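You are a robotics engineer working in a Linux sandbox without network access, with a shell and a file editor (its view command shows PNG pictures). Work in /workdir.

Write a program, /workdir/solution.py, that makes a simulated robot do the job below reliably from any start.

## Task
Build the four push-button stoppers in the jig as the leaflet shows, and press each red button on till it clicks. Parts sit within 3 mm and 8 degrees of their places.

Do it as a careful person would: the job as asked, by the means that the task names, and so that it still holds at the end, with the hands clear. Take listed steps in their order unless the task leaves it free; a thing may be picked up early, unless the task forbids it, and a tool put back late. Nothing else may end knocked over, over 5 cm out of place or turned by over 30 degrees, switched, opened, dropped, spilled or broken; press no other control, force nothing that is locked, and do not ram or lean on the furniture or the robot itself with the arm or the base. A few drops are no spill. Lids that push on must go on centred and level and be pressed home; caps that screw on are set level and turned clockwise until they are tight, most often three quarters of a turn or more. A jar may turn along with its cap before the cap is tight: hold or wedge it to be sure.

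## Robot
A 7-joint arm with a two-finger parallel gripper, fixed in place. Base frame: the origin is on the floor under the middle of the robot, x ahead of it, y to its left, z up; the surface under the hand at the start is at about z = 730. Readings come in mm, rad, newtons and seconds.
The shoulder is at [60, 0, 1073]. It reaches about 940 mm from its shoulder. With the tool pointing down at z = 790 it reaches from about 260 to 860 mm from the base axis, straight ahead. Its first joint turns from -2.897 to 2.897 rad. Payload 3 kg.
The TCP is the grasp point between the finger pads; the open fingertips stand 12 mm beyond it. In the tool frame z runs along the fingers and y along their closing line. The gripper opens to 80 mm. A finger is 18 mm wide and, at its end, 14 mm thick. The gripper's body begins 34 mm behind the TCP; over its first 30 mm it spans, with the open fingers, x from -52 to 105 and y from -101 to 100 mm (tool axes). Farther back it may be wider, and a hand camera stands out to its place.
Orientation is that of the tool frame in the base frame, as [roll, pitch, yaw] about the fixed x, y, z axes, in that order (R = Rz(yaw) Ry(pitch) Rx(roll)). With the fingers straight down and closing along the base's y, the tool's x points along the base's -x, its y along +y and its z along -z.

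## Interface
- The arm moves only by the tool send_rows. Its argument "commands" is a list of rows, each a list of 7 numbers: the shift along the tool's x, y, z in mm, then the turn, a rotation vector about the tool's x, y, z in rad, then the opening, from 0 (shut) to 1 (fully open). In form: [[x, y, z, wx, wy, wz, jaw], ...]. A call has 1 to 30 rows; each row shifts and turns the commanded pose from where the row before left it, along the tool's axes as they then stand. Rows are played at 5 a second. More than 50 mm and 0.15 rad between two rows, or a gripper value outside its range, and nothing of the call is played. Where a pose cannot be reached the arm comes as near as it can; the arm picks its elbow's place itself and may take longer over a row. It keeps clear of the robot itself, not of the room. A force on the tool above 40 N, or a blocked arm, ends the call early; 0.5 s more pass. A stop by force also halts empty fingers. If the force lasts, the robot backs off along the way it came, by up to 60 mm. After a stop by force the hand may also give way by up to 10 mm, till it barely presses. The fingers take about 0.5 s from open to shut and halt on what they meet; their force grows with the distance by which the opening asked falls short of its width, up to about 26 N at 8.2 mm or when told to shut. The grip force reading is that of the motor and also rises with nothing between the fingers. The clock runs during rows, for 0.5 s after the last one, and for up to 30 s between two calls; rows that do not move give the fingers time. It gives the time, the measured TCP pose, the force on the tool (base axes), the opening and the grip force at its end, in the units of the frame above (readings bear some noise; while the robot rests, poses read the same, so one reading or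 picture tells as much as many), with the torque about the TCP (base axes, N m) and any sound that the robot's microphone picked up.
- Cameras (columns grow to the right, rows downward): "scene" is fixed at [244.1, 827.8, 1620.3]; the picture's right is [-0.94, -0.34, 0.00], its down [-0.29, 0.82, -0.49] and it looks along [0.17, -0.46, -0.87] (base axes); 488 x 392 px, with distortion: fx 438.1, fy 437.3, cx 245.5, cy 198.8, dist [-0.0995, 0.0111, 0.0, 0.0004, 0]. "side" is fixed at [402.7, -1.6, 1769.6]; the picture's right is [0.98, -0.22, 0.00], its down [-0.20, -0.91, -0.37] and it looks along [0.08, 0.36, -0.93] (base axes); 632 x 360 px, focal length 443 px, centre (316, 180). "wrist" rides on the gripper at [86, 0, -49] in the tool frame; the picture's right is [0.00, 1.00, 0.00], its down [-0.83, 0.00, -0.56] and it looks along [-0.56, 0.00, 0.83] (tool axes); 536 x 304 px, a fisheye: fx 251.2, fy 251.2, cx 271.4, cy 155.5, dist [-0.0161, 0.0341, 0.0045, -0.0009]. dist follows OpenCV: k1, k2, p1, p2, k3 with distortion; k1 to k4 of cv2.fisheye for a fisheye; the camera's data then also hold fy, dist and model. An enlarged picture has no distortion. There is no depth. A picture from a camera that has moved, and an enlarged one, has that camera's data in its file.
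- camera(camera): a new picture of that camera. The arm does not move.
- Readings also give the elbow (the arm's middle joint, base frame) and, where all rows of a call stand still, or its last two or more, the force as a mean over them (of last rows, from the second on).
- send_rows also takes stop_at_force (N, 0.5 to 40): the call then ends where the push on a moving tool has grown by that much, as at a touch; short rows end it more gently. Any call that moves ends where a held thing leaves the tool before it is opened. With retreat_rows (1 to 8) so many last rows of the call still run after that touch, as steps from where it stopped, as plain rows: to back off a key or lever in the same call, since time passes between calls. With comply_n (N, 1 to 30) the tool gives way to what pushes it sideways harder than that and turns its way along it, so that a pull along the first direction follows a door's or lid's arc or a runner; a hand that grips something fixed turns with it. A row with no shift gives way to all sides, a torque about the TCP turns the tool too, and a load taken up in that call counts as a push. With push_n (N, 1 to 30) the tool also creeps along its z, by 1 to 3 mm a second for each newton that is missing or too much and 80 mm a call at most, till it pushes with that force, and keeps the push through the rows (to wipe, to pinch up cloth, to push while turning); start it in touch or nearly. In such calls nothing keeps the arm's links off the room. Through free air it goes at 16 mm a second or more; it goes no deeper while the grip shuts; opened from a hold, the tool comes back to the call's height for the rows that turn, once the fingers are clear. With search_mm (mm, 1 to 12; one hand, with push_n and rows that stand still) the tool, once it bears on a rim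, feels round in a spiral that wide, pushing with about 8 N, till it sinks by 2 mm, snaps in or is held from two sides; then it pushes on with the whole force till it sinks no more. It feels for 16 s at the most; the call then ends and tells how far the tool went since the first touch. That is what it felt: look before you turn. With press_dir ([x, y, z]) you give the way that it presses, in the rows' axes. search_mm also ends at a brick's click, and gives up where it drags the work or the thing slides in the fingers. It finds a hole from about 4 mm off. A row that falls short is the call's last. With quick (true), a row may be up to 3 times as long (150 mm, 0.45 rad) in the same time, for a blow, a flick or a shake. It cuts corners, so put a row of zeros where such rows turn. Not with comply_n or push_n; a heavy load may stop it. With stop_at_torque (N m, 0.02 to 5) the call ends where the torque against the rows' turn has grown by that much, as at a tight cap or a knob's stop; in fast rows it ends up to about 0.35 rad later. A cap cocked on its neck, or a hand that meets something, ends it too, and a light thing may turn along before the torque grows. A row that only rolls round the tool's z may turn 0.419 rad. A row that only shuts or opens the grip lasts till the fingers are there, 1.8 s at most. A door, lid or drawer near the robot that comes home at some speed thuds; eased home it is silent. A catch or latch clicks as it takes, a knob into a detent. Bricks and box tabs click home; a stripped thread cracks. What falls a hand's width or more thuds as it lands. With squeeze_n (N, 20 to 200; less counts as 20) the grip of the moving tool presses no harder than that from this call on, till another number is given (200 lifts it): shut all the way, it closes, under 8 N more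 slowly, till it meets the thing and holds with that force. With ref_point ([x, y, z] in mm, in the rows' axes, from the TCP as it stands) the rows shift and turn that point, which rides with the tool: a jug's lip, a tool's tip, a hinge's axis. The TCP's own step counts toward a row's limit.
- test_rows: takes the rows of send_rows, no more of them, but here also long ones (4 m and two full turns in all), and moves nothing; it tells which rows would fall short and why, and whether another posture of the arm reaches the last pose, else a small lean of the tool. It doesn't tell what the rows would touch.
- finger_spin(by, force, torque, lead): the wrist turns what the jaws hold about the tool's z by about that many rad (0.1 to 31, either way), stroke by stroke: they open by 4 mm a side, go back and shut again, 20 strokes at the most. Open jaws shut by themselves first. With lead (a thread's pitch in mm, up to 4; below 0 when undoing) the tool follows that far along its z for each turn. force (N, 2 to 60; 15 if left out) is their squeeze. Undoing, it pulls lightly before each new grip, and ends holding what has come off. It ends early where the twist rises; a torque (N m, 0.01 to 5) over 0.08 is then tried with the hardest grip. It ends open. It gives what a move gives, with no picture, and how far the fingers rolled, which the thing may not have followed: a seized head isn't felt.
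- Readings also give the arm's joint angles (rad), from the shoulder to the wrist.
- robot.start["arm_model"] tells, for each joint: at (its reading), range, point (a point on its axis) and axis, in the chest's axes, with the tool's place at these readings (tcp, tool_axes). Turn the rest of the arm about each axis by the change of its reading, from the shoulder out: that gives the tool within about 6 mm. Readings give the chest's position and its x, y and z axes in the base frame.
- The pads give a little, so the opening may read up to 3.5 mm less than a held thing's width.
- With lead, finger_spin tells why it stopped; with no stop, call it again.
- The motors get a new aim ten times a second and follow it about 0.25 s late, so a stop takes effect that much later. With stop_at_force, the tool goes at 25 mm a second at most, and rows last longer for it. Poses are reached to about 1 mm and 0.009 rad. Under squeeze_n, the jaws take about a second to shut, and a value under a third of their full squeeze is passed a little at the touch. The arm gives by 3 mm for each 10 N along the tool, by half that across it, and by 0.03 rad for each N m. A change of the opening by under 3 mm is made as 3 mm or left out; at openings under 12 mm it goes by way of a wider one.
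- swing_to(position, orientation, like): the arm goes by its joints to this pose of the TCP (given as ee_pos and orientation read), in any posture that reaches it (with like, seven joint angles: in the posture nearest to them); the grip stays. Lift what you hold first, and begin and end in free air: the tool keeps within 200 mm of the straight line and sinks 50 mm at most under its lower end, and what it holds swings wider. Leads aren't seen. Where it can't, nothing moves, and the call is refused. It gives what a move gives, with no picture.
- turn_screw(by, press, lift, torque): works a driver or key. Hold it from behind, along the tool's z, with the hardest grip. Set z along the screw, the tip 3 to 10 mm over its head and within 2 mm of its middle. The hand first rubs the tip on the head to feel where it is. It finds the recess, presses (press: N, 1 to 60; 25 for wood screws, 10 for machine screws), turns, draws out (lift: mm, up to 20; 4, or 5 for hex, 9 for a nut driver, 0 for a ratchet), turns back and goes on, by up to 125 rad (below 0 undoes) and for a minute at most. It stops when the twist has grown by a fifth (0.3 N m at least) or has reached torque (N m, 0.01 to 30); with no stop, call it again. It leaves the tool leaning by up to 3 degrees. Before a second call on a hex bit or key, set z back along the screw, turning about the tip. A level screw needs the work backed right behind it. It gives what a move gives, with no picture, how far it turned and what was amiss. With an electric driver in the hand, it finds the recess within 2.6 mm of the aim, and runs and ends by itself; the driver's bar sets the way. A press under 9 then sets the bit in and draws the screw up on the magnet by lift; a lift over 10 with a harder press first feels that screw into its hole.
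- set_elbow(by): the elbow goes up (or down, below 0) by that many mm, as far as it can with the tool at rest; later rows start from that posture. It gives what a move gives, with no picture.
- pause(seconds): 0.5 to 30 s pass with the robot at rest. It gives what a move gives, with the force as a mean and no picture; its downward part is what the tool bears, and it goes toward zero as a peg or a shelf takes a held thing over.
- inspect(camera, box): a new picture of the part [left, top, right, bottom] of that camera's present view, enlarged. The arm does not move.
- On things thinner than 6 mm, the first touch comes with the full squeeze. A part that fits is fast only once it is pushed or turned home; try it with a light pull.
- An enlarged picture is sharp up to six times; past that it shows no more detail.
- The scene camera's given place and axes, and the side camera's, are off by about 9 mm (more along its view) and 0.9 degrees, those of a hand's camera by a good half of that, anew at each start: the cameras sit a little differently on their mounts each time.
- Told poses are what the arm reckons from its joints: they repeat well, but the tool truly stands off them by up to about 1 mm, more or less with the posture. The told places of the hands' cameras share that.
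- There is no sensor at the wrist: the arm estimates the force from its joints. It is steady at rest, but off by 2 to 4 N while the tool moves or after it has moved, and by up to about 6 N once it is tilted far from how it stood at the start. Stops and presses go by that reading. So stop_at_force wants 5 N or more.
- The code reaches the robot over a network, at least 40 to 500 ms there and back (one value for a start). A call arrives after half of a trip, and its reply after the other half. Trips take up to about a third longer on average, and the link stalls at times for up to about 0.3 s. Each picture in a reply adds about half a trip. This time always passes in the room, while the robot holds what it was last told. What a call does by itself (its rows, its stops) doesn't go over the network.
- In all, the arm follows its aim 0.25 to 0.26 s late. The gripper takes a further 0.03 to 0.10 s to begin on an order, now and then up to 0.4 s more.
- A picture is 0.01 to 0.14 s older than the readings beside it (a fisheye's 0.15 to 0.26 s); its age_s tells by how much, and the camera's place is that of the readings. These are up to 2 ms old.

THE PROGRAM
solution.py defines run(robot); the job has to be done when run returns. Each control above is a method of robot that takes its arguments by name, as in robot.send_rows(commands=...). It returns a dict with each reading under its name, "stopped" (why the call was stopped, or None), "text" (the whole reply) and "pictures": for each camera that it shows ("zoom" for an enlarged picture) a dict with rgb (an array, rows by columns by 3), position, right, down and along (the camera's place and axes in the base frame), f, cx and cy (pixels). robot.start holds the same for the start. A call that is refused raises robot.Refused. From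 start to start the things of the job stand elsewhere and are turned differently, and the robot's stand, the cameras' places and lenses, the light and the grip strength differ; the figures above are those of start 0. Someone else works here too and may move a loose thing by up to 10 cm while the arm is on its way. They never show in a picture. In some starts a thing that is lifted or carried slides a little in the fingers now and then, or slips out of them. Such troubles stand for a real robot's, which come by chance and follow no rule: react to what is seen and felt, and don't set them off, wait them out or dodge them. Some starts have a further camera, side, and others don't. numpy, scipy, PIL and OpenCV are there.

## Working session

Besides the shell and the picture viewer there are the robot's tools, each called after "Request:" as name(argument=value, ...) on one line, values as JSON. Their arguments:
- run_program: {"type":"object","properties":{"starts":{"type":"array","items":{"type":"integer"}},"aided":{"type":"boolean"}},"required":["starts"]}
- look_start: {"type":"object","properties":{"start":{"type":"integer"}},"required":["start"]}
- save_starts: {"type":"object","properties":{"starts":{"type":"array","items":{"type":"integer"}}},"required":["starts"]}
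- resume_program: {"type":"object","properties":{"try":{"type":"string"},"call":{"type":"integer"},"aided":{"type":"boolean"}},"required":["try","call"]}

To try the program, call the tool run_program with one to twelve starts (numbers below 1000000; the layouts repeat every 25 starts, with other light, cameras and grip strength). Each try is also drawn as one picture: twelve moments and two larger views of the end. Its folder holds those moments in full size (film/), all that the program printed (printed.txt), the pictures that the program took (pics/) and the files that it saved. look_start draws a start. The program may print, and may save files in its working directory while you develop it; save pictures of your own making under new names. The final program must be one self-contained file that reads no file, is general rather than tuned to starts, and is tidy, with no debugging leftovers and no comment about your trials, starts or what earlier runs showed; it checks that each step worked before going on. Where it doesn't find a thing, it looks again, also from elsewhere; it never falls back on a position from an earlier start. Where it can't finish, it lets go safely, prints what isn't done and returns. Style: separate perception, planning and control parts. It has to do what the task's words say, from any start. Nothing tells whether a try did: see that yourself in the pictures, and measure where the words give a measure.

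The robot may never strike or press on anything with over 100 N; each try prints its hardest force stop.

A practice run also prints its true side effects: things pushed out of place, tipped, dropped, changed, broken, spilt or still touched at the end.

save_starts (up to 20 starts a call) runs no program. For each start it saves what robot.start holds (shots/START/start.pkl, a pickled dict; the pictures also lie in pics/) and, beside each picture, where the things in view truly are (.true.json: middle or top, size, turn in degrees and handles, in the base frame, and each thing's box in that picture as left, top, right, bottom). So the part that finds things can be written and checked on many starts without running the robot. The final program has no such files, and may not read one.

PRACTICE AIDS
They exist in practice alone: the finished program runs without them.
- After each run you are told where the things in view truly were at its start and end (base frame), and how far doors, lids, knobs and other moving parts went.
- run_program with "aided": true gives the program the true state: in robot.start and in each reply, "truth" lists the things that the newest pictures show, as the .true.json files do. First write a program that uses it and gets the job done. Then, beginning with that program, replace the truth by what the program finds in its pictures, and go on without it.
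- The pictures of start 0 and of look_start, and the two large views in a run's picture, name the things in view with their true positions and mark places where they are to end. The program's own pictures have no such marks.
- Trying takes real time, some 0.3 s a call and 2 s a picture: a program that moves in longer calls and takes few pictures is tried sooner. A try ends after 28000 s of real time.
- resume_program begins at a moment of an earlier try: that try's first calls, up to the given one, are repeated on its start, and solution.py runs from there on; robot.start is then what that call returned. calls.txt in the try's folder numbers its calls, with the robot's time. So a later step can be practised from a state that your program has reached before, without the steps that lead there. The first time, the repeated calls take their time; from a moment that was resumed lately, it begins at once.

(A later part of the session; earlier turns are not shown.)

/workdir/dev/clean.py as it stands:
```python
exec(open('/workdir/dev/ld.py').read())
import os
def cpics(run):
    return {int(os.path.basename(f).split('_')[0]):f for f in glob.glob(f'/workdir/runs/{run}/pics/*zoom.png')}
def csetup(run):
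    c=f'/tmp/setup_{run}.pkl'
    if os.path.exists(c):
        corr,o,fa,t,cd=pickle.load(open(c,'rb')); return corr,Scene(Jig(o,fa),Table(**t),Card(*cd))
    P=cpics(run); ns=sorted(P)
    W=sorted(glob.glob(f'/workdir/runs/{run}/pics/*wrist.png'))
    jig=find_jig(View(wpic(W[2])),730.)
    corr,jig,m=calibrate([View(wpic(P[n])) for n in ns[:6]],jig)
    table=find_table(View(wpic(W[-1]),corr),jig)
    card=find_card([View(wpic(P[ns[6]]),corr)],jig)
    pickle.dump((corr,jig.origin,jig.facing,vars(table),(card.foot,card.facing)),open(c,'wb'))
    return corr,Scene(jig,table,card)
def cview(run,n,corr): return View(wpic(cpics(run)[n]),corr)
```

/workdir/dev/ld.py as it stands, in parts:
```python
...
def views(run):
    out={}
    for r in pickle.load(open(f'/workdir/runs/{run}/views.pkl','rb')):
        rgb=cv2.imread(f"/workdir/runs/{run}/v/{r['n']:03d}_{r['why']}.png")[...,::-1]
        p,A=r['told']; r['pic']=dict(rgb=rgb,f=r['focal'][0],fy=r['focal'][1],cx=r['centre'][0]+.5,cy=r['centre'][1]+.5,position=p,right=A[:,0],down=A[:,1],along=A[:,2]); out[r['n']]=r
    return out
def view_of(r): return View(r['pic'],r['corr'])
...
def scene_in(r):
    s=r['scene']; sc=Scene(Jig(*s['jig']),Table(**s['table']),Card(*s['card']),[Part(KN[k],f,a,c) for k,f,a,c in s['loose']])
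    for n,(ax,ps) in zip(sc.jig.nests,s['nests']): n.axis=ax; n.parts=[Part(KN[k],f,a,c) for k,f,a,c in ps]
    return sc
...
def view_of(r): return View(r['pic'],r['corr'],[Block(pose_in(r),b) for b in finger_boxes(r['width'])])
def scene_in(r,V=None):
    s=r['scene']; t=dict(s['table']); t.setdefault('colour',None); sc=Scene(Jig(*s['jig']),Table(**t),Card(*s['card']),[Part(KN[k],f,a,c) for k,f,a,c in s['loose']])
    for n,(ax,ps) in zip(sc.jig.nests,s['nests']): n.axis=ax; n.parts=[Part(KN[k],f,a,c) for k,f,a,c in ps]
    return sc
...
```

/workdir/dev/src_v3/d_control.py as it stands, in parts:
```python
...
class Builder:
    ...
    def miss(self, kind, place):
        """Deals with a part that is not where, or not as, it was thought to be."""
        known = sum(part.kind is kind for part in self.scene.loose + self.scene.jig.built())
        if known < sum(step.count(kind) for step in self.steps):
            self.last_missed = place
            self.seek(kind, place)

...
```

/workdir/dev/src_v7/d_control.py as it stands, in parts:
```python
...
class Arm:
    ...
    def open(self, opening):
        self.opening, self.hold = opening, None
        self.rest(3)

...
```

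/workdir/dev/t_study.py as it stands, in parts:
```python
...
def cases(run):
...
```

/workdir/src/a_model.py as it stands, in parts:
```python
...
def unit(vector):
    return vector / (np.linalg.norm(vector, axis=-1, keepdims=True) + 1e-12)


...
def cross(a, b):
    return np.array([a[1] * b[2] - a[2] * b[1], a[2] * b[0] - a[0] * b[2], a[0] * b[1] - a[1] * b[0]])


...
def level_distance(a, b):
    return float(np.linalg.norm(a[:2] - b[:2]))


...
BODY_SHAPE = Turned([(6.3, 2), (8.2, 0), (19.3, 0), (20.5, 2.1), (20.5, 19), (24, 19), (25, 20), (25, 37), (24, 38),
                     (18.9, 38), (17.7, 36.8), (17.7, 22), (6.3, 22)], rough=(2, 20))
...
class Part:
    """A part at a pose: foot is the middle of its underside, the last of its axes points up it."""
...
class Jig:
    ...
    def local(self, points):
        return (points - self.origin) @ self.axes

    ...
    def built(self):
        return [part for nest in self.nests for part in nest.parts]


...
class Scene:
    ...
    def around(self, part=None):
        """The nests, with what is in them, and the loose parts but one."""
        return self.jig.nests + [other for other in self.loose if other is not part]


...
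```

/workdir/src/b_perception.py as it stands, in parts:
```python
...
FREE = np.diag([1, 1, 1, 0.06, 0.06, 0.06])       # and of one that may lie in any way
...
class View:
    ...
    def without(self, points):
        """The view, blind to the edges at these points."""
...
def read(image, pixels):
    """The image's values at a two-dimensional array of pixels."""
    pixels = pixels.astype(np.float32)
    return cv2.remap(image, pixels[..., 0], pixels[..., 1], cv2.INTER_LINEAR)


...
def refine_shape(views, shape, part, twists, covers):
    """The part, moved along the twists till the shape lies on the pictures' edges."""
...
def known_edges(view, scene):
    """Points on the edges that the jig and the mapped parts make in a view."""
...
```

View /tmp/m.png

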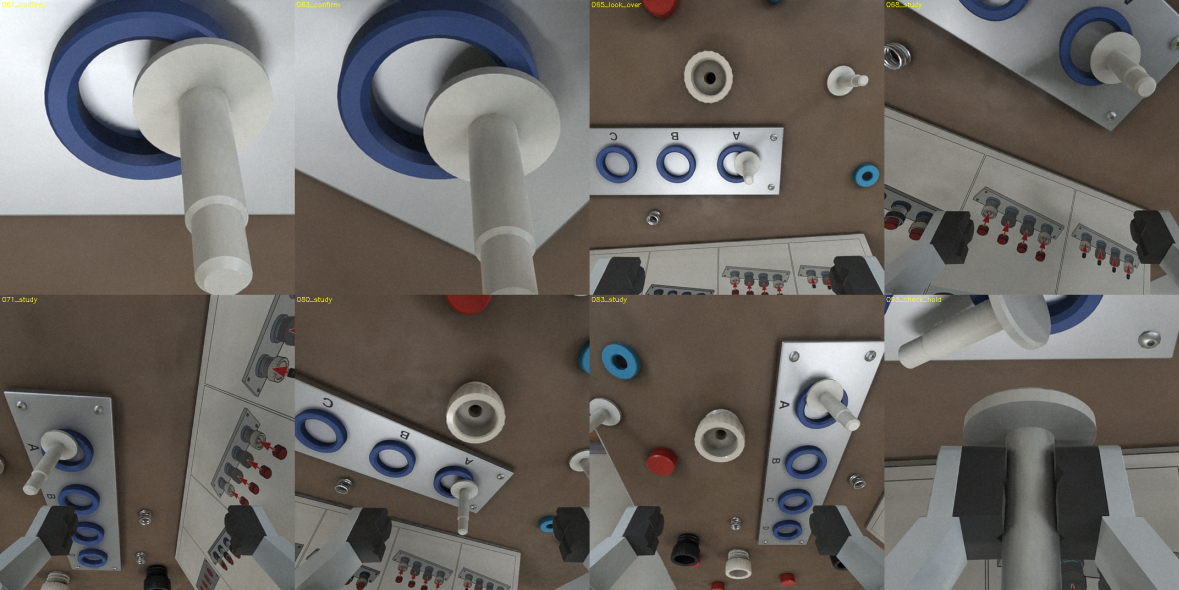

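```bash
cd /workdir; cat > /tmp/t8.py <<'E'
__name__='x'
exec(open('/workdir/dev/t_study.py').read())
rows=[];miss=[]
for run in sorted(os.path.basename(os.path.dirname(p)) for p in glob.glob('/workdir/runs/0[23]*/views.pkl')):
    if run[:3] not in('020','026','033','034','035'): continue
    C=[c for c in cases(run) if len(c['ns'])==2]
    if not C: continue
    V=views(run)
    for c in C:
        r=V[c['ns'][0]]; sc=scene_in(r); kind=KN[c['kind']]
        T=[np.array(t['centre']) for n in c['ns'] for t in V[n]['truth'] if t['name'].split()[-1]==kind.name.split()[-1] and (kind.shape is not BODY_SHAPE or kind.name.split()[0] in t['name'])]
        T=[t for t in T if level_distance(t,np.array(c['pt']))<45 and not any(np.linalg.norm(p.middle-t)<8 for p in sc.loose+sc.jig.built() if p.kind is kind)]
        c['T']=T[0] if T else None
        if c['old'] and c['old'][2]<0.72:
            ax=unit(np.array(c['old'][1],float)); a=unit(np.cross(ax,[0.3,0.5,0.1])); p=Part(kind,np.array(c['old'][0]),np.stack([a,np.cross(ax,a),ax],1))
            W=[view_of(V[n]) for n in c['ns']]; B=[v.without(known_edges(v,sc)) for v in W]
            nov=max(refine_shape(B,sh,p,1e-3*FREE,sc.around()).score for sh in kind.shape.variants)
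            err=min([np.linalg.norm(t-p.middle) for t in T]+[99]); print(run[:3],run[9:],c['ns'][0],kind.name,c['old'][2],'novel',round(float(nov),2),'err',round(float(err)),'z',round(p.bottom-sc.jig.table),'az',c['old'][1][2])
        if not c['old'] and T: miss.append((run,c['ns'][0],kind.name,(T[0]-c['pt']).round().tolist(),sc.jig.local(T[0]).round().tolist()))
        rows.append(c)
pickle.dump(rows,open('/tmp/cases.pkl','wb')); print(len(rows),'none',sum(not c['old'] for c in rows))
for m in miss: print('MISS',*m)
E
time python3 /tmp/t8.py
```

```text
020 11 127 stem 0.54 novel 0.44 err 2 z 6 az -0.28
020 11 272 cream body 0.51 novel 0.36 err 99 z -1 az -0.25
020 6 134 stem 0.65 novel 0.52 err 1 z 14 az -0.15
020 6 287 cream body 0.69 novel 0.68 err 1 z 0 az 1
020 6 481 spring 0.65 novel 0.24 err 99 z -4 az -0.03
034 37 895 black body 0.71 novel 0.7 err 1 z 0 az 1
034 41 577 black body 0.68 novel 0.66 err 1 z 0 az 0.26
035 101 232 seal 0.7 novel 0.47 err 1 z 0 az 1
035 101 384 seal 0.7 novel 0.57 err 1 z 0 az 1
035 101 521 black body 0.69 novel 0.67 err 1 z 0 az 1
035 101 605 cream body 0.66 novel 0.58 err 1 z 0 az 1
035 107 80 stem 0.57 novel 0.15 err 99 z 18 az -0.62
035 107 302 stem 0.51 novel 0.47 err 99 z 0 az 0.93
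035 113 267 seal 0.71 novel 0.67 err 1 z 0 az 1
035 113 517 black body 0.69 novel 0.69 err 1 z 0 az 1
035 113 613 cream body 0.69 novel 0.67 err 1 z 0 az 1
035 113 678 cream body 0.7 novel 0.68 err 1 z 0 az 1
035 114 494 black body 0.68 novel 0.69 err 3 z 0 az 1
035 114 513 black body 0.55 novel 0.55 err 6 z -3 az 0.01
035 117 427 black body 0.69 novel 0.7 err 1 z -1 az -1.0
035 118 274 cream body 0.67 novel 0.68 err 2 z 0 az 1
035 118 364 black body 0.69 novel 0.67 err 2 z 0 az 1
436 none 203
MISS 020_start6 66 stem [-8.0, -11.0, 46.0] [-105.0, 17.0, 47.0]
MISS 020_start6 72 stem [12.0, -4.0, 20.0] [-105.0, 17.0, 47.0]
MISS 020_start6 78 stem [1.0, 13.0, 18.0] [-105.0, 17.0, 47.0]
MISS 020_start6 376 spring [14.0, 5.0, 51.0] [-115.0, -22.0, 68.0]
MISS 020_start6 403 spring [4.0, 13.0, 65.0] [-115.0, -22.0, 68.0]
MISS 020_start6 423 spring [4.0, 17.0, 56.0] [-115.0, -22.0, 68.0]
MISS 020_start6 443 spring [1.0, 11.0, 62.0] [-115.0, -22.0, 68.0]
MISS 020_start6 457 spring [3.0, 14.0, 59.0] [-115.0, -22.0, 68.0]
MISS 035_start107 74 stem [5.0, -7.0, 41.0] [-125.0, -2.0, 47.0]
MISS 035_start113 605 cream body [-5.0, -18.0, -13.0] [303.0, 38.0, 19.0]
real	0m41.945s
user	0m38.341s
sys	0m2.163s
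```

```bash
cd /workdir; ls; wc -l src/*; cat mk.sh; ls runs | tail -20
```

```text
dev
mk.sh
pics
runs
shots
solution.py
src
start0
  405 src/a_model.py
  596 src/b_perception.py
  344 src/c_planning.py
  539 src/d_control.py
   86 src/z_dev.py
 1970 total
#!/bin/sh
cd /workdir
if [ "$1" = final ]; then cat src/a_model.py src/b_perception.py src/c_planning.py src/d_control.py > solution.py
else cat src/a_model.py src/b_perception.py src/c_planning.py src/d_control.py src/z_dev.py $1 > solution.py; fi
python3 -c "import ast;ast.parse(open('solution.py').read())"; wc -l solution.py
031_start13
031_start14
031_start15
032_start16
032_start17
032_start18
032_start19
033_start18
034_start37
034_start41
035_start101
035_start107
035_start112
035_start113
035_start114
035_start115
035_start116
035_start117
035_start118
035_start119
```

```bash
cd /workdir; cat src/a_model.py src/c_planning.py
```

```text
"""Builds the four push-button stoppers in the jig, step by step as the leaflet shows.

Lengths are in mm, angles in rad and forces in N. Places are in the base frame.
"""
from contextlib import suppress
from copy import copy
from dataclasses import dataclass, field, replace
from functools import cached_property
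from itertools import combinations, islice

import cv2
import numpy as np
from scipy.ndimage import map_coordinates
from scipy.optimize import least_squares, minimize
from scipy.spatial import cKDTree
from scipy.spatial.transform import Rotation

# ======================================================================================
# The things of the job
# ======================================================================================

X, Y, UP = np.eye(3)
TABLE_HEIGHT = 730.0
PLATE_LENGTH, PLATE_WIDTH, PLATE_HEIGHT = 340.0, 92.0, 10.0
NEST_PITCH = 75.0
CARD_WIDTH, CARD_LENGTH, CARD_LEAN = 425.0, 305.0, np.radians(30)
FULL_OPENING = 80.0


def unit(vector):
    return vector / (np.linalg.norm(vector, axis=-1, keepdims=True) + 1e-12)


def heading(angle):
    """Level unit vectors at these azimuths."""
    return np.stack([np.cos(angle), np.sin(angle), np.zeros_like(angle)], -1)


def azimuth(vector):
    return float(np.arctan2(vector[1], vector[0]))


def cross(a, b):
    return np.array([a[1] * b[2] - a[2] * b[1], a[2] * b[0] - a[0] * b[2], a[0] * b[1] - a[1] * b[0]])


def turn(rotation_vector):
    return Rotation.from_rotvec(rotation_vector).as_matrix()


def level_distance(a, b):
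    return float(np.linalg.norm(a[:2] - b[:2]))


def lattice(*axes):
    """All combinations of the given coordinates, as rows."""
    return np.stack(np.meshgrid(*axes, indexing="ij"), -1).reshape(-1, len(axes)).astype(float)


class Turned:
    """A solid of revolution about z, given by its (r, z) outline."""

    def __init__(self, outline, rough=(0, 0)):
        self.outline = np.array(outline, float)
        self.radius, self.height = self.outline.max(0)
        self.rough = rough          # edges between these heights are not matched, lower ones only from below
        self.variants = [self]
        section = np.zeros((int(self.height * 10) + 2, int(self.radius * 10) + 2), np.uint8)
        cv2.fillPoly(section, [np.round(self.outline * 160).astype(np.int32)], 1, shift=4)
        self.section = cv2.erode(section, np.ones((3, 3), np.uint8)) > 0
        rim = heading(np.linspace(0, 2 * np.pi, 16, endpoint=False))
        self.skin = np.vstack([rim * np.flatnonzero(section[round(z * 10)]).max() / 10 + z * UP
                               for z in np.linspace(0, self.height, int(self.height / 4) + 2)])
        across = np.arange(-self.radius, self.radius, 2.0)
        flesh = lattice(across, across, np.arange(1, self.height, 3.0))
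        self.flesh = flesh[self.contains(flesh)]

    def contains(self, points):
        rows, columns = self.section.shape
        r = np.round(np.hypot(points[..., 0], points[..., 1]) * 10).astype(int)
        z = np.round(points[..., 2] * 10).astype(int)
        within = (z > 0) & (z < rows) & (r < columns)
        return within & self.section[np.clip(z, 0, rows - 1), np.minimum(r, columns - 1)]

    def edges(self, eye, step):
        """Points and tangents of the rims and outlines that are seen from eye."""
        points, tangents = [], []
        eye_radius = np.hypot(eye[0], eye[1])
        for (r, z), (next_r, next_z) in zip(self.outline, np.roll(self.outline, -1, 0)):
            if r <= 0 or (z < self.rough[1] and (z > self.rough[0] or eye[2] > 0)):
                continue
            angles = np.linspace(0, 2 * np.pi, max(12, int(2 * np.pi * r / step)), endpoint=False)
            points.append(r * heading(angles) + z * UP)
            tangents.append(heading(angles + np.pi / 2))
            if next_r == r and next_z - z > 2.5 and eye_radius > r:
                wall = np.outer(np.arange(z + step, next_z - step / 2, step), UP)
                for side in (-1, 1):
                    points.append(wall + r * heading(azimuth(eye) + side * np.arccos(r / eye_radius)))
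                    tangents.append(np.tile(UP, (len(wall), 1)))
        points, tangents = np.vstack(points), np.vstack(tangents)
        rays = points[:, None] + unit(eye - points)[:, None] * 0.25 * 1.12 ** np.arange(50)[:, None]
        seen = ~self.contains(rays).any(1)
        return points[seen], tangents[seen]


class Coil(Turned):
    """The spring: a sleeve as a solid, a helix of wire to the eye."""

    TURNS, WIRE = 5, 0.72

    def __init__(self, phase=None):
        super().__init__([(6.3, 0), (7.9, 0), (7.9, 13.6), (6.3, 13.6)])
        self.phase = phase
        if phase is None:
            self.variants = [Coil(p) for p in np.arange(8) * np.pi / 4]

    def edges(self, eye, step):
        turns = np.arange(0, self.TURNS, step / 40) - self.TURNS / 2
        rise = np.interp(abs(turns), [0, .25, .75, 1.25, 1.75, 2.25, 2.5], [0, .8, 2.35, 3.8, 5.15, 5.8, 6.0])
        wire = 7.1 * heading(2 * np.pi * turns + self.phase) + np.outer(6.8 + np.sign(turns) * rise, UP)
        tangents, sight = unit(np.gradient(wire, axis=0)), unit(eye - wire)
        across = self.WIRE * unit(np.cross(tangents, sight))
        points = np.vstack([wire + across, wire - across])
        tangents, sight = np.tile(tangents, (2, 1)), np.tile(sight, (2, 1))
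        gaps = wire[None] - points[:, None]
        ahead = (gaps * sight[:, None]).sum(-1)
        covered = (ahead > 1.5) & ((gaps ** 2).sum(-1) - ahead ** 2 < self.WIRE ** 2)
        seen = ~covered.any(1)
        return points[seen], tangents[seen]


STEM_OUTLINE = [(0, 0), (15.4, 0), (16, 0.6), (16, 4), (5.8, 4), (5.8, 42.2), (5.2, 43), (4.8, 43),
                (4.8, 54.6), (3.4, 56), (0, 56)]
STEM_TIP = Turned(STEM_OUTLINE, rough=(0, 41))
NEST_RING = Turned([(16.6, 0), (24, 0), (24, 8.3), (23.3, 9), (18.2, 9), (16.6, 7.4)])
BODY_SHAPE = Turned([(6.3, 2), (8.2, 0), (19.3, 0), (20.5, 2.1), (20.5, 19), (24, 19), (25, 20), (25, 37), (24, 38),
                     (18.9, 38), (17.7, 36.8), (17.7, 22), (6.3, 22)], rough=(2, 20))
SEAL_SHAPE = Turned([(7.4, 0), (14.2, 0), (15, 0.8), (15, 8.2), (14.2, 9), (7.4, 9), (6.4, 8), (6.4, 1)])
BUTTON_SHAPE = Turned([(0, 11.5), (5, 11.5), (5, 1.5), (6.7, 0), (15.5, 0), (17, 1.5), (17, 15.5), (15.5, 17), (0, 17)])


@dataclass(frozen=True, eq=False)
class Kind:
    name: str
    shape: Turned
    width: float          # across the band by which it is held
    hub: float            # height of that band's middle over its foot
    grip: float           # height of the TCP over its foot while it is put in
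    seat: float           # height of its foot over the plate when it is home
    let_go: float         # the same where the fingers open; from there it slides home
    face: tuple           # height, inner and outer radius of the face that shows from above
    tint: tuple           # weights of log red, green and blue that set it off from the table
    contrast: float       # the least that this face stands out by in good light
    least_tint: float     # and the part, in the hand's shadow
    squeeze: float = 200
    squash: float = 0.0   # share of its width that it loses in the grip
    reversible: bool = False
    vivid: bool = False   # strongly coloured


STEM = Kind("stem", Turned(STEM_OUTLINE), 11.6, hub=28, grip=38, seat=0, let_go=1,
            face=(4, 7, 14.5), tint=(0, 0, 1), contrast=0.25, least_tint=0.0)
SEAL = Kind("seal", SEAL_SHAPE, 30, hub=4.5, grip=13.7, seat=4, let_go=17,
            face=(9, 8, 13.5), tint=(-1, 0, 1), contrast=0.5, least_tint=0.5, vivid=True,
            squeeze=20, squash=0.05, reversible=True)
CREAM_BODY = Kind("cream body", BODY_SHAPE, 50, hub=28.5, grip=30, seat=13, let_go=14.5,
                  face=(38, 19.5, 23.5), tint=(0, 0, 1), contrast=0.2, least_tint=0.0)
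BLACK_BODY = replace(CREAM_BODY, name="black body", face=(38, 12, 23.5), tint=(-1, 0, 0), contrast=0.35, least_tint=0.6)
SPRING = Kind("spring", Coil(), 15.8, hub=6.8, grip=14.5, seat=35, let_go=50,
              face=(7, 0, 9), tint=(0, 0, 0), contrast=0.02, least_tint=0.0, squeeze=20, reversible=True)
BUTTON = Kind("button", BUTTON_SHAPE, 34, hub=8.5, grip=17.5, seat=50, let_go=50,
              face=(17, 0, 14), tint=(1, -0.5, -0.5), contrast=0.2, least_tint=0.2, vivid=True)
KINDS = (CREAM_BODY, BLACK_BODY, STEM, SEAL, BUTTON, SPRING)


@dataclass(eq=False)
class Part:
    """A part at a pose: foot is the middle of its underside, the last of its axes points up it."""
    kind: Kind
    foot: np.ndarray
    axes: np.ndarray = field(default_factory=lambda: np.eye(3))
    score: float = 0.0        # the share of its edges that was seen
    evidence: float = 0.0     # the length of those edges, less that of the ones that were not

    @classmethod
    def about(cls, kind, middle, axes):
        return cls(kind, middle - axes[:, 2] * kind.shape.height / 2, axes)

    @property
    def middle(self):
        return self.foot + self.axes[:, 2] * self.kind.shape.height / 2

    @property
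    def tilt(self):
        cosine = abs(self.axes[2, 2]) if self.kind.reversible else self.axes[2, 2]
        return float(np.arccos(np.clip(cosine, -1, 1)))

    @property
    def bottom(self):
        return self.skin()[:, 2].min()

    @property
    def astray(self):
        """Whether the part does anything but stand upright on the table."""
        return self.tilt > 0.07 or self.foot[2] > TABLE_HEIGHT + 6

    def moved(self, shift):
        return replace(self, foot=self.foot + shift)

    def skin(self):
        return self.foot + self.kind.shape.skin @ self.axes.T

    def flesh(self):
        return self.foot + self.kind.shape.flesh @ self.axes.T

    def contains(self, points):
        return self.kind.shape.contains((points - self.foot) @ self.axes)

    def overlaps(self, other):
        """Whether the two stand in each other's place."""
        shapes = self.kind.shape, other.kind.shape
        mine, its = (part.foot + np.outer(np.linspace(0.1, 0.9, 5) * shape.height, part.axes[:, 2])
                     for part, shape in zip((self, other), shapes))
        return np.linalg.norm(mine[:, None] - its, axis=-1).min() < 0.7 * sum(shape.radius for shape in shapes)


@dataclass(eq=False)
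class Nest:
    name: str
    floor: np.ndarray
    axis: np.ndarray                              # where the next part is to be centred
    parts: list = field(default_factory=list)

    def seated(self, kind):
        return Part(kind, self.axis + kind.seat * UP)

    def contains(self, points):
        inside = NEST_RING.contains(points - self.floor)
        for part in self.parts:
            inside |= part.contains(points)
        return inside

    def skin(self):
        return np.vstack([self.floor + NEST_RING.skin] + [part.skin() for part in self.parts])


class Jig:
    """The plate with its four nests. It gives the frame (right, away, up) of the table."""

    def __init__(self, origin, facing):
        self.origin, self.facing = np.array(origin, float), facing
        self.axes = np.stack([heading(facing - np.pi / 2), heading(facing), UP], 1)
        self.table = self.origin[2]
        floors = [self.place([(i - 1.5) * NEST_PITCH, 0, PLATE_HEIGHT]) for i in range(4)]
        self.nests = [Nest(name, floor, floor.copy()) for name, floor in zip("ABCD", floors)]

    def place(self, local):
        return self.origin + np.asarray(local, float) @ self.axes.T

    def local(self, points):
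        return (points - self.origin) @ self.axes

    def plate(self, height=PLATE_HEIGHT):
        return self.place(lattice(np.linspace(-0.5, 0.5, 35) * PLATE_LENGTH,
                                  np.linspace(-0.5, 0.5, 10) * PLATE_WIDTH, [height]))

    def contains(self, points):
        return (abs(self.local(points)) < [PLATE_LENGTH / 2, PLATE_WIDTH / 2, PLATE_HEIGHT]).all(-1)

    def square(self, point, half):
        """The area (left, right, near, far) round a point."""
        return np.repeat(self.local(point)[:2], 2) + np.array([-1, 1, -1, 1]) * half

    def built(self):
        return [part for nest in self.nests for part in nest.parts]


@dataclass
class Card:
    """The leaflet, a card that leans back on a prop; foot is the middle of its lower edge."""
    foot: np.ndarray
    facing: float
    lean: float = CARD_LEAN

    def place(self, right, up):
        slope = heading(self.facing) * np.sin(self.lean) + UP * np.cos(self.lean)
        return self.foot + np.multiply.outer(right, heading(self.facing - np.pi / 2)) + np.multiply.outer(up, slope)

    def contains(self, points):
        ahead, aside = ((points - self.foot) @ heading(angle) for angle in (self.facing, self.facing - np.pi / 2))
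        return (abs(aside) < CARD_WIDTH / 2) & (ahead > (points - self.foot)[..., 2] * np.tan(self.lean))

    def skin(self):
        right, up = lattice(np.linspace(-0.5, 0.5, 36) * CARD_WIDTH, np.linspace(0, CARD_LENGTH, 26)).T
        front = self.place(right, up)
        ends = front[abs(right) > 0.49 * CARD_WIDTH]
        behind = [ends + heading(self.facing) * depth for depth in np.arange(15, 230, 15)]
        behind = [p[(p - self.foot) @ heading(self.facing) < 230] for p in behind]
        return np.vstack([front] + behind)


@dataclass
class Table:
    """The table's edges, from the jig's middle; walls holds -1 or 1 for each side that stands against one."""
    left: float
    right: float
    near: float
    far: float
    walls: list
    colour: np.ndarray        # log red, green and blue

    @property
    def area(self):
        return np.array([self.left + 8, self.right - 8, self.near + 12, self.far])

    def clip(self, area, margin=0.0):
        return np.clip(area, np.repeat(self.area[::2], 2) - margin, np.repeat(self.area[1::2], 2) + margin)

    def wall_gaps(self, right):
        """How far a place so far right is from each wall."""
        return [2 + (self.right - right if side > 0 else right - self.left) for side in self.walls]


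@dataclass
class Scene:
    """What is known of the workplace."""
    jig: Jig
    table: Table
    card: Card
    loose: list = field(default_factory=list)
    failed: list = field(default_factory=list)      # poses at which a grasp did not work

    def around(self, part=None):
        """The nests, with what is in them, and the loose parts but one."""
        return self.jig.nests + [other for other in self.loose if other is not part]


@dataclass
class Pose:
    """A pose of the tool whose closing line is level.

    The hand camera looks towards the azimuth yaw; lean swings the fingers that way.
    """
    at: np.ndarray
    yaw: float
    lean: float = 0.0

    @cached_property
    def axes(self):
        ahead, sine, cosine = heading(self.yaw), np.sin(self.lean), np.cos(self.lean)
        return np.stack([-ahead * cosine - UP * sine, heading(self.yaw + np.pi / 2), ahead * sine - UP * cosine], 1)

    def moved(self, shift):
        return replace(self, at=self.at + shift)

    def at_height(self, z):
        return self.moved((z - self.at[2]) * UP)
< truncated lines 358-476 >
...np.cos(lead) - UP * np.sin(lead)
            inward = unit(along * (ahead @ along) - ahead)
            wrist = head + WRIST_ASIDE * inward
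        aside, left, forearm = cross(UP, outward), cross(along, inward), outward * np.cos(dip) - UP * np.sin(dip)
        twist = angle_about(along, pose.axes[:, 0], inward)
        twist += 2 * np.pi * round((pose.yaw - bearing(pose.at) - twist) / (2 * np.pi))
        elbow = bend + UPPER_ARM_BEND + FOREARM_BEND
        self.joints = np.array([bearing(wrist), dip + np.pi / 2 - elbow, 0, elbow,
                                angle_about(forearm, aside, left), angle_about(left, forearm, along), -twist])
        self.slack = UPPER_ARM + FOREARM - np.linalg.norm(wrist - SHOULDER)
        bent_inward = along @ cross(aside, forearm) > 0.4 * abs(along @ aside) - 0.15       # or the wrist flips
        self.reachable = (self.slack > 0 and level_distance(head, SHOULDER) > 215
                          and TWIST_RANGE[0] <= twist <= TWIST_RANGE[1] and bent_inward)
        self.balls = np.vstack([head + np.outer([75, 38, 0, -36], along), (head + wrist) / 2,
                                wrist - np.outer(FOREARM_BALLS[:, 0], forearm) + np.outer(FOREARM_BALLS[:, 1], left)])
        self.radii = np.concatenate([np.full(5, 54.0), FOREARM_BALLS[:, 2]])


class Surroundings:
    """Everything that the arm could meet, leaving out a part that it is to take."""

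    def __init__(self, scene, without=None):
        self.jig, self.table = scene.jig, scene.table
        things = scene.around(without) + [scene.card]
        self.points = np.vstack([scene.jig.plate()] + [thing.skin() for thing in things])
        self.tree = cKDTree(self.points)
        self.footprints = cKDTree(self.points[self.points[:, 2] < scene.jig.table + CARRY, :2])

    def room(self, poses, opening, hold=None, enough=-np.inf):
        """The least gap round the arm, the hand and what it holds, or to the arm's full stretch.

        No more is sought once it is under enough.
        """
        boxes = np.vstack([HAND_BOXES, finger_boxes(opening)])
        corners = box_corners(boxes).reshape(-1, 3)
        held = hold.skin() if hold else corners[-1:]
        lower, upper = corners.min(0) - 30, corners.max(0) + 30
        least = 30.0
        for pose in poses:
            posture = Posture(pose)
            if not posture.reachable:
                return -np.inf
            hand = self.jig.local(pose.at + np.vstack([corners, held]) @ pose.axes.T)
            balls = self.jig.local(posture.balls)
            least = min(least, posture.slack, hand[:8 * len(HAND_BOXES), 2].min(), (balls[:, 2] - posture.radii).min(),
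                        *(gaps.min() for gaps in self.table.wall_gaps(hand[:, 0])),
                        *((gaps - posture.radii).min() for gaps in self.table.wall_gaps(balls[:, 0])))
            if least >= enough:
                local = (self.points - pose.at) @ pose.axes
                local = local[((local > lower) & (local < upper)).all(1), None]
                gaps = np.maximum(np.maximum(boxes[:, 0] - local, local - boxes[:, 1]), 0)
                least = min(least, np.sqrt((gaps ** 2).sum(-1).min(initial=900.0)),
                            (self.tree.query(posture.balls)[0] - posture.radii).min(),
                            self.tree.query(pose.at + held @ pose.axes.T, distance_upper_bound=30)[0].min())
            if least < enough:
                break
        return least


def lowest(pose, boxes):
    return pose.at[2] + (box_corners(boxes) @ pose.axes[2]).min()


def way_down(top, pose):
    return [pose] + pose.steps_to(top, 12, 1)


def would_grip(pose, part):
    """Whether the pads cover enough of the band by which a part is held, and miss a stem's foot."""
    axis = part.axes[:, 2]
    band = part.foot + np.outer(part.kind.hub + np.arange(-4, 5), axis)
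    covered = Block(pose, np.array([(-8, -5, -9), (8, 5, 11)])).contains(band).sum()
    return covered >= 4 and not (part.kind is STEM and axis @ pose.axes[:, 2] > 0.25)


def left_to_right(hold):
    """The tilt that a held part keeps when the tool has leaned as far as it can to stand it up."""
    return min(hold.part(Pose(np.zeros(3), 0.0, lean)).tilt for lean in np.radians(np.arange(-48, 33, 8)))


def grasp_options(scene, part, lean):
    """Ways to take a part with the tool leaning so far, each with how much speaks against it."""
    kind, axis = part.kind, part.axes[:, 2]
    offsets = [(0, 0, 0)]                     # ahead and up, from the middle of the grip, and the risk of it
    if part.astray:
        offsets = lattice([0, -5, 5], [0, 3, 7, 11], [0])
    elif lean:
        short = min(6, kind.shape.height / 3) * np.array([-np.sign(lean), 0.6 * (kind.grip > 25)])
        offsets += [(*short, 0)] + [(*1.7 * short, 8)] * int(abs(lean) > 0.7)
    for yaw in bearing(part.foot) + np.radians(np.arange(-95, 215, 5 if abs(lean) > 0.4 or part.astray else 10)):
        askew = abs(axis @ heading(yaw + np.pi / 2))
        if askew > 0.15:
            continue
        centred = Pose(part.foot + axis * (kind.hub if part.tilt > 0.4 else kind.grip), yaw, lean)
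        centred = centred.moved(UP * max(0, scene.jig.table + 1.5 - lowest(centred, finger_boxes(0))))
        handicap = abs(yaw - scene.jig.facing) * (0.3 if lean else 1) + 3 * (lean != 0) + 4 * abs(lean)
        if part.astray:
            left = left_to_right(Hold.of(part, centred))
            handicap += 40 * askew + 25 * max(0, left - 0.25) + 15 * (left > RIGHTS_ITSELF)
        for ahead, up, risk in offsets:
            pose = centred.moved(ahead * heading(yaw) + up * UP)
            if would_grip(pose, part) or not part.astray:
                tried = sum(pose.is_like(other) for other in scene.failed)
                for spare in (18, 9):
                    extra = risk + 0.3 * np.hypot(ahead, up) + (spare < 12) + 6 * tried
                    yield Grasp(part, pose, kind.width + spare), handicap + extra


def plan_grasp(scene, part, leans=LEANS):
    """The best grasp: with room round it, little turning, and the tool upright or ready to right the part; or None."""
    around = Surroundings(scene, without=part)
    best, best_merit = None, -np.inf
    for lean in leans:
        for grasp, handicap in sorted(grasp_options(scene, part, lean), key=lambda option: option[1]):
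            needed = max(1.0, (best_merit + handicap) / 2)
            if needed < 8:
                grasp.room = around.room(way_down(grasp.above, grasp.pose), grasp.opening, enough=needed)
                if grasp.room > needed:
                    best, best_merit = grasp, 2 * min(grasp.room, 8) - handicap
        if best and not part.astray and best.room > (ROOMY if lean == 0 else 6):
            break
    return best


def choose_grasp(scene, kind, near):
    """The grasp of a known part of a kind, or None: first one that is astray, then the handiest, last the awkward."""
    def awkward(part):
        return sum(level_distance(pose.at, part.middle) < 35 for pose in scene.failed) > 3

    parts = sorted((part for part in scene.loose if part.kind is kind),
                   key=lambda part: (not part.astray, level_distance(part.foot, near)))
    for choice in ([part for part in parts if not awkward(part)], parts):
        for part in choice:
            grasp = plan_grasp(scene, part, LEANS if part.astray else [0])
            if grasp and (part.astray or grasp.room > ROOMY):
                return grasp
        grasps = list(filter(None, (plan_grasp(scene, part) for part in choice)))
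        if grasps:
            return max(grasps, key=lambda grasp: grasp.room)
    return None


def choose_clearing(scene, kind):
    """The grasp of a part that stands close by one of this kind, or None."""
    gaps = [(level_distance(part.middle, other.middle) - kind.shape.radius - other.kind.shape.radius, other)
            for part in scene.loose for other in scene.loose if part.kind is kind and other is not part]
    grasps = (plan_grasp(scene, other) for gap, other in sorted(gaps, key=lambda pair: pair[0]) if gap < 35)
    return next(filter(None, grasps), None)


def in_the_open(scene, pose, reach=680):
    """The pose, moved level till it is well within reach and off the walls."""
    right = scene.jig.local(pose.at)[0]
    for side, gap in zip(scene.table.walls, scene.table.wall_gaps(right)):
        pose = pose.moved(-side * scene.jig.axes[:, 0] * max(0, 135 - gap))
    distance = level_distance(pose.at, SHOULDER)
    return pose.moved(heading(bearing(pose.at)) * (np.clip(distance, 290, reach) - distance))


def plan_route(scene, start, goal, opening, hold):
    """Poses to pass on a short way to the goal that is in reach and clear, or None.

    A held part is carried over bare table where that can be done.
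    """
    around, jig = Surroundings(scene), scene.jig
    front = jig.local(scene.card.foot)[1] - 150

    def at_depth(pose, away):
        return pose.moved(jig.axes[:, 1] * (away - jig.local(pose.at)[1]))

    def stops(pose):
        before_card = at_depth(pose, min(jig.local(pose.at)[1], front))
        return [[]] + [[replace(stop, lean=0.0)] for stop in
                       (in_the_open(scene, pose), before_card, in_the_open(scene, before_card))]

    def cost(route):
        legs = [(a.at, b.at, np.linalg.norm(b.at - a.at)) for a, b in zip([start] + route, route)]
        total = sum(length + 1 for _, _, length in legs)
        if hold:
            track = np.vstack([np.linspace(a, b, int(length / 6) + 1)
                               for a, b, length in legs if level_distance(a, b) > 1] + [goal.at])
            total += 20 * (around.footprints.query(track[:, :2])[0] < hold.kind.shape.radius + 8).sum()
        return total

    routes = [[goal]]
    for lift in (0, 15, 40, 90):
        z = max(start.at[2], goal.at[2]) + lift
        first, last = start.at_height(z), goal.at_height(z)
        middles = [[*early, *late] for early in stops(first) for late in stops(last)]
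        for away in (-LANE, LANE) if hold else ():
            middles += [[*early, at_depth(last, away)] for early in stops(first) + [[at_depth(first, away)]]]
        routes += [[first, *middle, last, goal] for middle in middles]
    routes.sort(key=cost)
    ends = [around.room([pose], opening, hold) for pose in (start, goal)]
    for wanted in (12, 5):
        for route in routes:
            poses = [pose for a, b in zip([start] + route, route) for pose in a.steps_to(b, 12, 0.1)]
            leaving = [pose for pose in poses if level_distance(pose.at, start.at) < 25]
            arriving = [pose for pose in poses if level_distance(pose.at, goal.at) < 25]
            between = [pose for pose in poses if min(level_distance(pose.at, end.at) for end in (start, goal)) >= 25]
            close = min(wanted, *(max(end, -5) - 0.5 for end in ends))
            stretches = [(between, wanted), (arriving, close)] + [(leaving, close)] * bool(ends[0] > -np.inf)
            if all(around.room(stretch, opening, hold, least) >= least for stretch, least in stretches):
                return route
    return None


def resting_poses(hold):
    """Poses that set a held part down at the origin, best first: upright if it can be, else on its side."""
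    options = []
    for lean in np.radians(np.arange(-55, 46, 2.5)):
        pose = Pose(np.zeros(3), 0.0, lean)
        part = hold.part(pose)
        height = max(-part.bottom, 1.5 - lowest(pose, finger_boxes(0)), 5.5 - lowest(pose, HAND_BOXES))
        amiss = part.tilt if part.tilt < RIGHTS_ITSELF else 1 + abs(part.tilt - 1.6)
        options.append((amiss + (height + part.bottom) / 40, pose.at_height(height)))
    return [pose for _, pose in sorted(options, key=lambda option: option[0])]


def easy_to_take(scene, part):
    """Whether a part, let go like this, could be put in next, or at least be stood up."""
    if part.tilt < RIGHTS_ITSELF:
        grasp = plan_grasp(scene, Part(part.kind, np.append(part.foot[:2], scene.jig.table)), [0])
        return grasp is not None and grasp.room > ROOMY
    grasp = plan_grasp(scene, part, [lean for lean in LEANS if abs(lean) > 0.5])
    return grasp is not None and grasp.room > ROOMY and left_to_right(Hold.of(part, grasp.pose)) < RIGHTS_ITSELF


def put_down_options(scene, hold, pose):
    """Poses that set a held part on bare table, the roomy and near ones first."""
    jig, around = scene.jig, Surroundings(scene)
    left, right, near, _ = scene.table.area
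    spots = jig.place(lattice(np.arange(left + 70, right - 69, 20), np.arange(near + 55, 100, 20), [0]))
    spots = sorted((spot for spot in spots if 330 < level_distance(spot, SHOULDER) < 760),
                   key=lambda spot: level_distance(spot, pose.at))
    gaps = around.footprints.query(np.array(spots)[:, :2])[0] - hold.kind.shape.radius
    for rest in resting_poses(hold)[:13:4]:
        for least, most in ((40, np.inf), (24, 40), (12, 24)):
            for spot in [spot for spot, gap in zip(spots, gaps) if least <= gap < most][:60]:
                present = pose.yaw + (bearing(spot) - bearing(pose.at)) * (pose.lean != 0)
                yaws = [present, *(bearing(spot) + np.radians(np.arange(-90, 181, 22.5)))]
                for yaw in sorted(yaws, key=lambda yaw: abs(yaw - present)):
                    goal = Pose(spot + rest.at, yaw, rest.lean)
                    goal = goal.moved((spot - hold.part(goal).middle) * [1, 1, 0])
                    if around.room(way_down(goal.moved(CARRY * UP), goal), hold.kind.width + 14, hold, 5) >= 5:
                        yield goal
                        if hold.part(goal).tilt < RIGHTS_ITSELF:
                            break


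def plan_put_down(scene, hold, pose):
    """Where to set a held part down, if possible so that it is easy to take again; or None."""
    first = None
    for goal in islice(put_down_options(scene, hold, pose), 70):
        if easy_to_take(scene, hold.part(goal)):
            return goal
        first = first or goal
    return first


def plan_looks(scene, point, camera):
    """Two poses from which the hand camera sees a point well, from different sides; or none."""
    around, looks = Surroundings(scene), []
    for yaw, lean in lattice(bearing(point) + np.radians(np.arange(-90, 181, 30)), np.radians([0, -20, 20, 35, -40])):
        pose = camera.aim(point, 180, yaw, lean)
        if around.room([pose], FULL_OPENING, enough=12) >= 12:
            sight = unit(camera.eye(pose) - point)
            clear = around.tree.query(point + np.outer(np.arange(25, 130, 8), sight))[0].min()
            looks.append((min(clear, 22) / 30 - 0.3 * abs(lean) - 0.03 * abs(yaw - scene.jig.facing), sight, pose))
    pairs = [(merit + other_merit + 2 * min(np.arccos(min(sight @ other_sight, 1)), 0.9), pose, other)
             for (other_merit, other_sight, other), (merit, sight, pose) in combinations(looks, 2)]
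    return max(pairs, key=lambda pair: pair[0])[1:] if pairs else ()
```

```bash
cd /workdir; sed -n 350,405p src/a_model.py; sed -n 1,80p src/c_planning.py
```

```text
        ahead, sine, cosine = heading(self.yaw), np.sin(self.lean), np.cos(self.lean)
        return np.stack([-ahead * cosine - UP * sine, heading(self.yaw + np.pi / 2), ahead * sine - UP * cosine], 1)

    def moved(self, shift):
        return replace(self, at=self.at + shift)

    def at_height(self, z):
        return self.moved((z - self.at[2]) * UP)

    def is_like(self, other):
        return (level_distance(self.at, other.at) < 15
                and abs(self.yaw - other.yaw) < 0.4 and abs(self.lean - other.lean) < 0.1)

    def towards(self, other, share):
        return Pose(self.at + share * (other.at - self.at), self.yaw + share * (other.yaw - self.yaw),
                    self.lean + share * (other.lean - self.lean))

    def steps_to(self, other, step, angle):
        swing = np.hypot(other.yaw - self.yaw, other.lean - self.lean)
        count = int(np.ceil(max(np.linalg.norm(other.at - self.at) / step, swing / angle, 1e-6)))
        return [self.towards(other, (i + 1) / count) for i in range(count)]


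def finger_boxes(opening):
    """Lower and upper corners of the fingers' pads and shanks in the tool frame."""
    half = opening / 2
    return np.array([[(-9, half, -9), (9, half + 14, 12)], [(-9, -half - 14, -9), (9, -half, 12)],
                     [(-11, half, -34), (11, half + 27, -9)], [(-11, -half - 27, -34), (11, -half, -9)]], float)


HAND_BOXES = np.array([[(-14, -101, -52), (14, 101, -34)], [(-19, -101, -100), (19, 101, -52)],     # palm
                       [(-30, -58, -100), (30, 58, -34)],
                       [(-53, -20, -100), (88, 20, -44)], [(-40, -40, -100), (40, 40, -44)],         # camera mount
                       [(60, -22, -110), (101, 22, -53)], [(60, -22, -110), (110, 22, -63)],         # camera
                       [(-28, -88, -160), (28, 88, -100)]], float)                                   # flange
CUBE = lattice([0, 1], [0, 1], [0, 1])


def box_corners(boxes):
    return boxes[:, :1] + CUBE * (boxes[:, 1:] - boxes[:, :1])


@dataclass
class Block:
    """A box that rides with the tool and hides part of a picture."""
    pose: Pose
    box: np.ndarray

    def contains(self, points):
        local = (points - self.pose.at) @ self.pose.axes
        return ((local > self.box[0] - [1.5, 0, 0]) & (local < self.box[1] + [1.5, 0, 1])).all(-1)

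    def skin(self):
        return self.pose.at + box_corners(self.box[None] + [[-2], [2]])[0] @ self.pose.axes.T


# ======================================================================================
# Planning
# ======================================================================================

SHOULDER = np.array([60.0, 0.0, 1073.0])
UPPER_ARM, FOREARM = 326.6, 392.8
UPPER_ARM_BEND, FOREARM_BEND = 0.255, 0.212     # of each against the axis of the joint that rolls it
WRIST_BACK, WRIST_ASIDE = 207.0, 88.0     # the wrist from the TCP, along and across the tool
TWIST_RANGE = (-1.7, 3.35)                # of the tool against the forearm
FOREARM_BALLS = np.array([(0, 0, 58), (0, 78, 57), (70, 88, 44), (140, 78, 44), (200, 45, 52),
                          (265, 0, 62), (335, 0, 62)], float)       # back from the wrist, to its left, radius
CARRY = 74.0                              # height of a carried part's underside over the table
ROOMY = 4.0                               # a gap that needs no second thought
LANE = 95.0                               # parts are carried past the nests this far before or behind them
RIGHTS_ITSELF = 0.6                       # the tilt from which any part falls back on its foot
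LEANS = np.radians([0, -8, 8, -15, 15, -25, 25, 35, -35, -45, -52])


@dataclass
class Grasp:
    part: Part
    pose: Pose
    opening: float
    room: float = 0.0

    @property
    def above(self):
        """Where the hand looks at the part from, and lifts it to."""
        return self.pose.moved(max(TABLE_HEIGHT + CARRY - self.part.bottom, 25) * UP)


@dataclass
class Hold:
    """A part in the fingers, with its pose in the tool frame."""
    kind: Kind
    foot: np.ndarray
    axes: np.ndarray

    @classmethod
    def of(cls, part, pose):
        return cls(part.kind, (part.foot - pose.at) @ pose.axes, pose.axes.T @ part.axes)

    def part(self, pose):
        return Part(self.kind, pose.at + pose.axes @ self.foot, pose.axes @ self.axes)

    def skin(self):
        return self.foot + self.kind.shape.skin @ self.axes.T


def bearing(point):
    return azimuth(point - SHOULDER)


def angle_about(axis, start, end):
    return np.arctan2(cross(start, end) @ axis, start @ end)


class Posture:
    """How the arm stands, near enough, with the tool at a pose and the elbow up."""

    def __init__(self, pose):
        along = pose.axes[:, 2]
        head = pose.at - WRIST_BACK * along
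        wrist = head - WRIST_ASIDE * unit(head - SHOULDER)
        for _ in range(2):
            span, outward = np.linalg.norm(wrist - SHOULDER), heading(bearing(wrist))
            bend = np.arccos(np.clip((span ** 2 - FOREARM ** 2 - UPPER_ARM ** 2) / (2 * UPPER_ARM * FOREARM), -1, 1))
            corner = np.arcsin(UPPER_ARM * np.sin(bend) / span)
            dip = np.arcsin((SHOULDER[2] - wrist[2]) / span) + corner + FOREARM_BEND
            lead = min(dip, 0.7, np.arctan2(-along[2], along @ outward) - 0.25)
            ahead = outward * np.cos(lead) - UP * np.sin(lead)
            inward = unit(along * (ahead @ along) - ahead)
            wrist = head + WRIST_ASIDE * inward
        aside, left, forearm = cross(UP, outward), cross(along, inward), outward * np.cos(dip) - UP * np.sin(dip)
        twist = angle_about(along, pose.axes[:, 0], inward)
        twist += 2 * np.pi * round((pose.yaw - bearing(pose.at) - twist) / (2 * np.pi))
        elbow = bend + UPPER_ARM_BEND + FOREARM_BEND
        self.joints = np.array([bearing(wrist), dip + np.pi / 2 - elbow, 0, elbow,
                                angle_about(forearm, aside, left), angle_about(left, forearm, along), -twist])
        self.slack = UPPER_ARM + FOREARM - np.linalg.norm(wrist - SHOULDER)
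```

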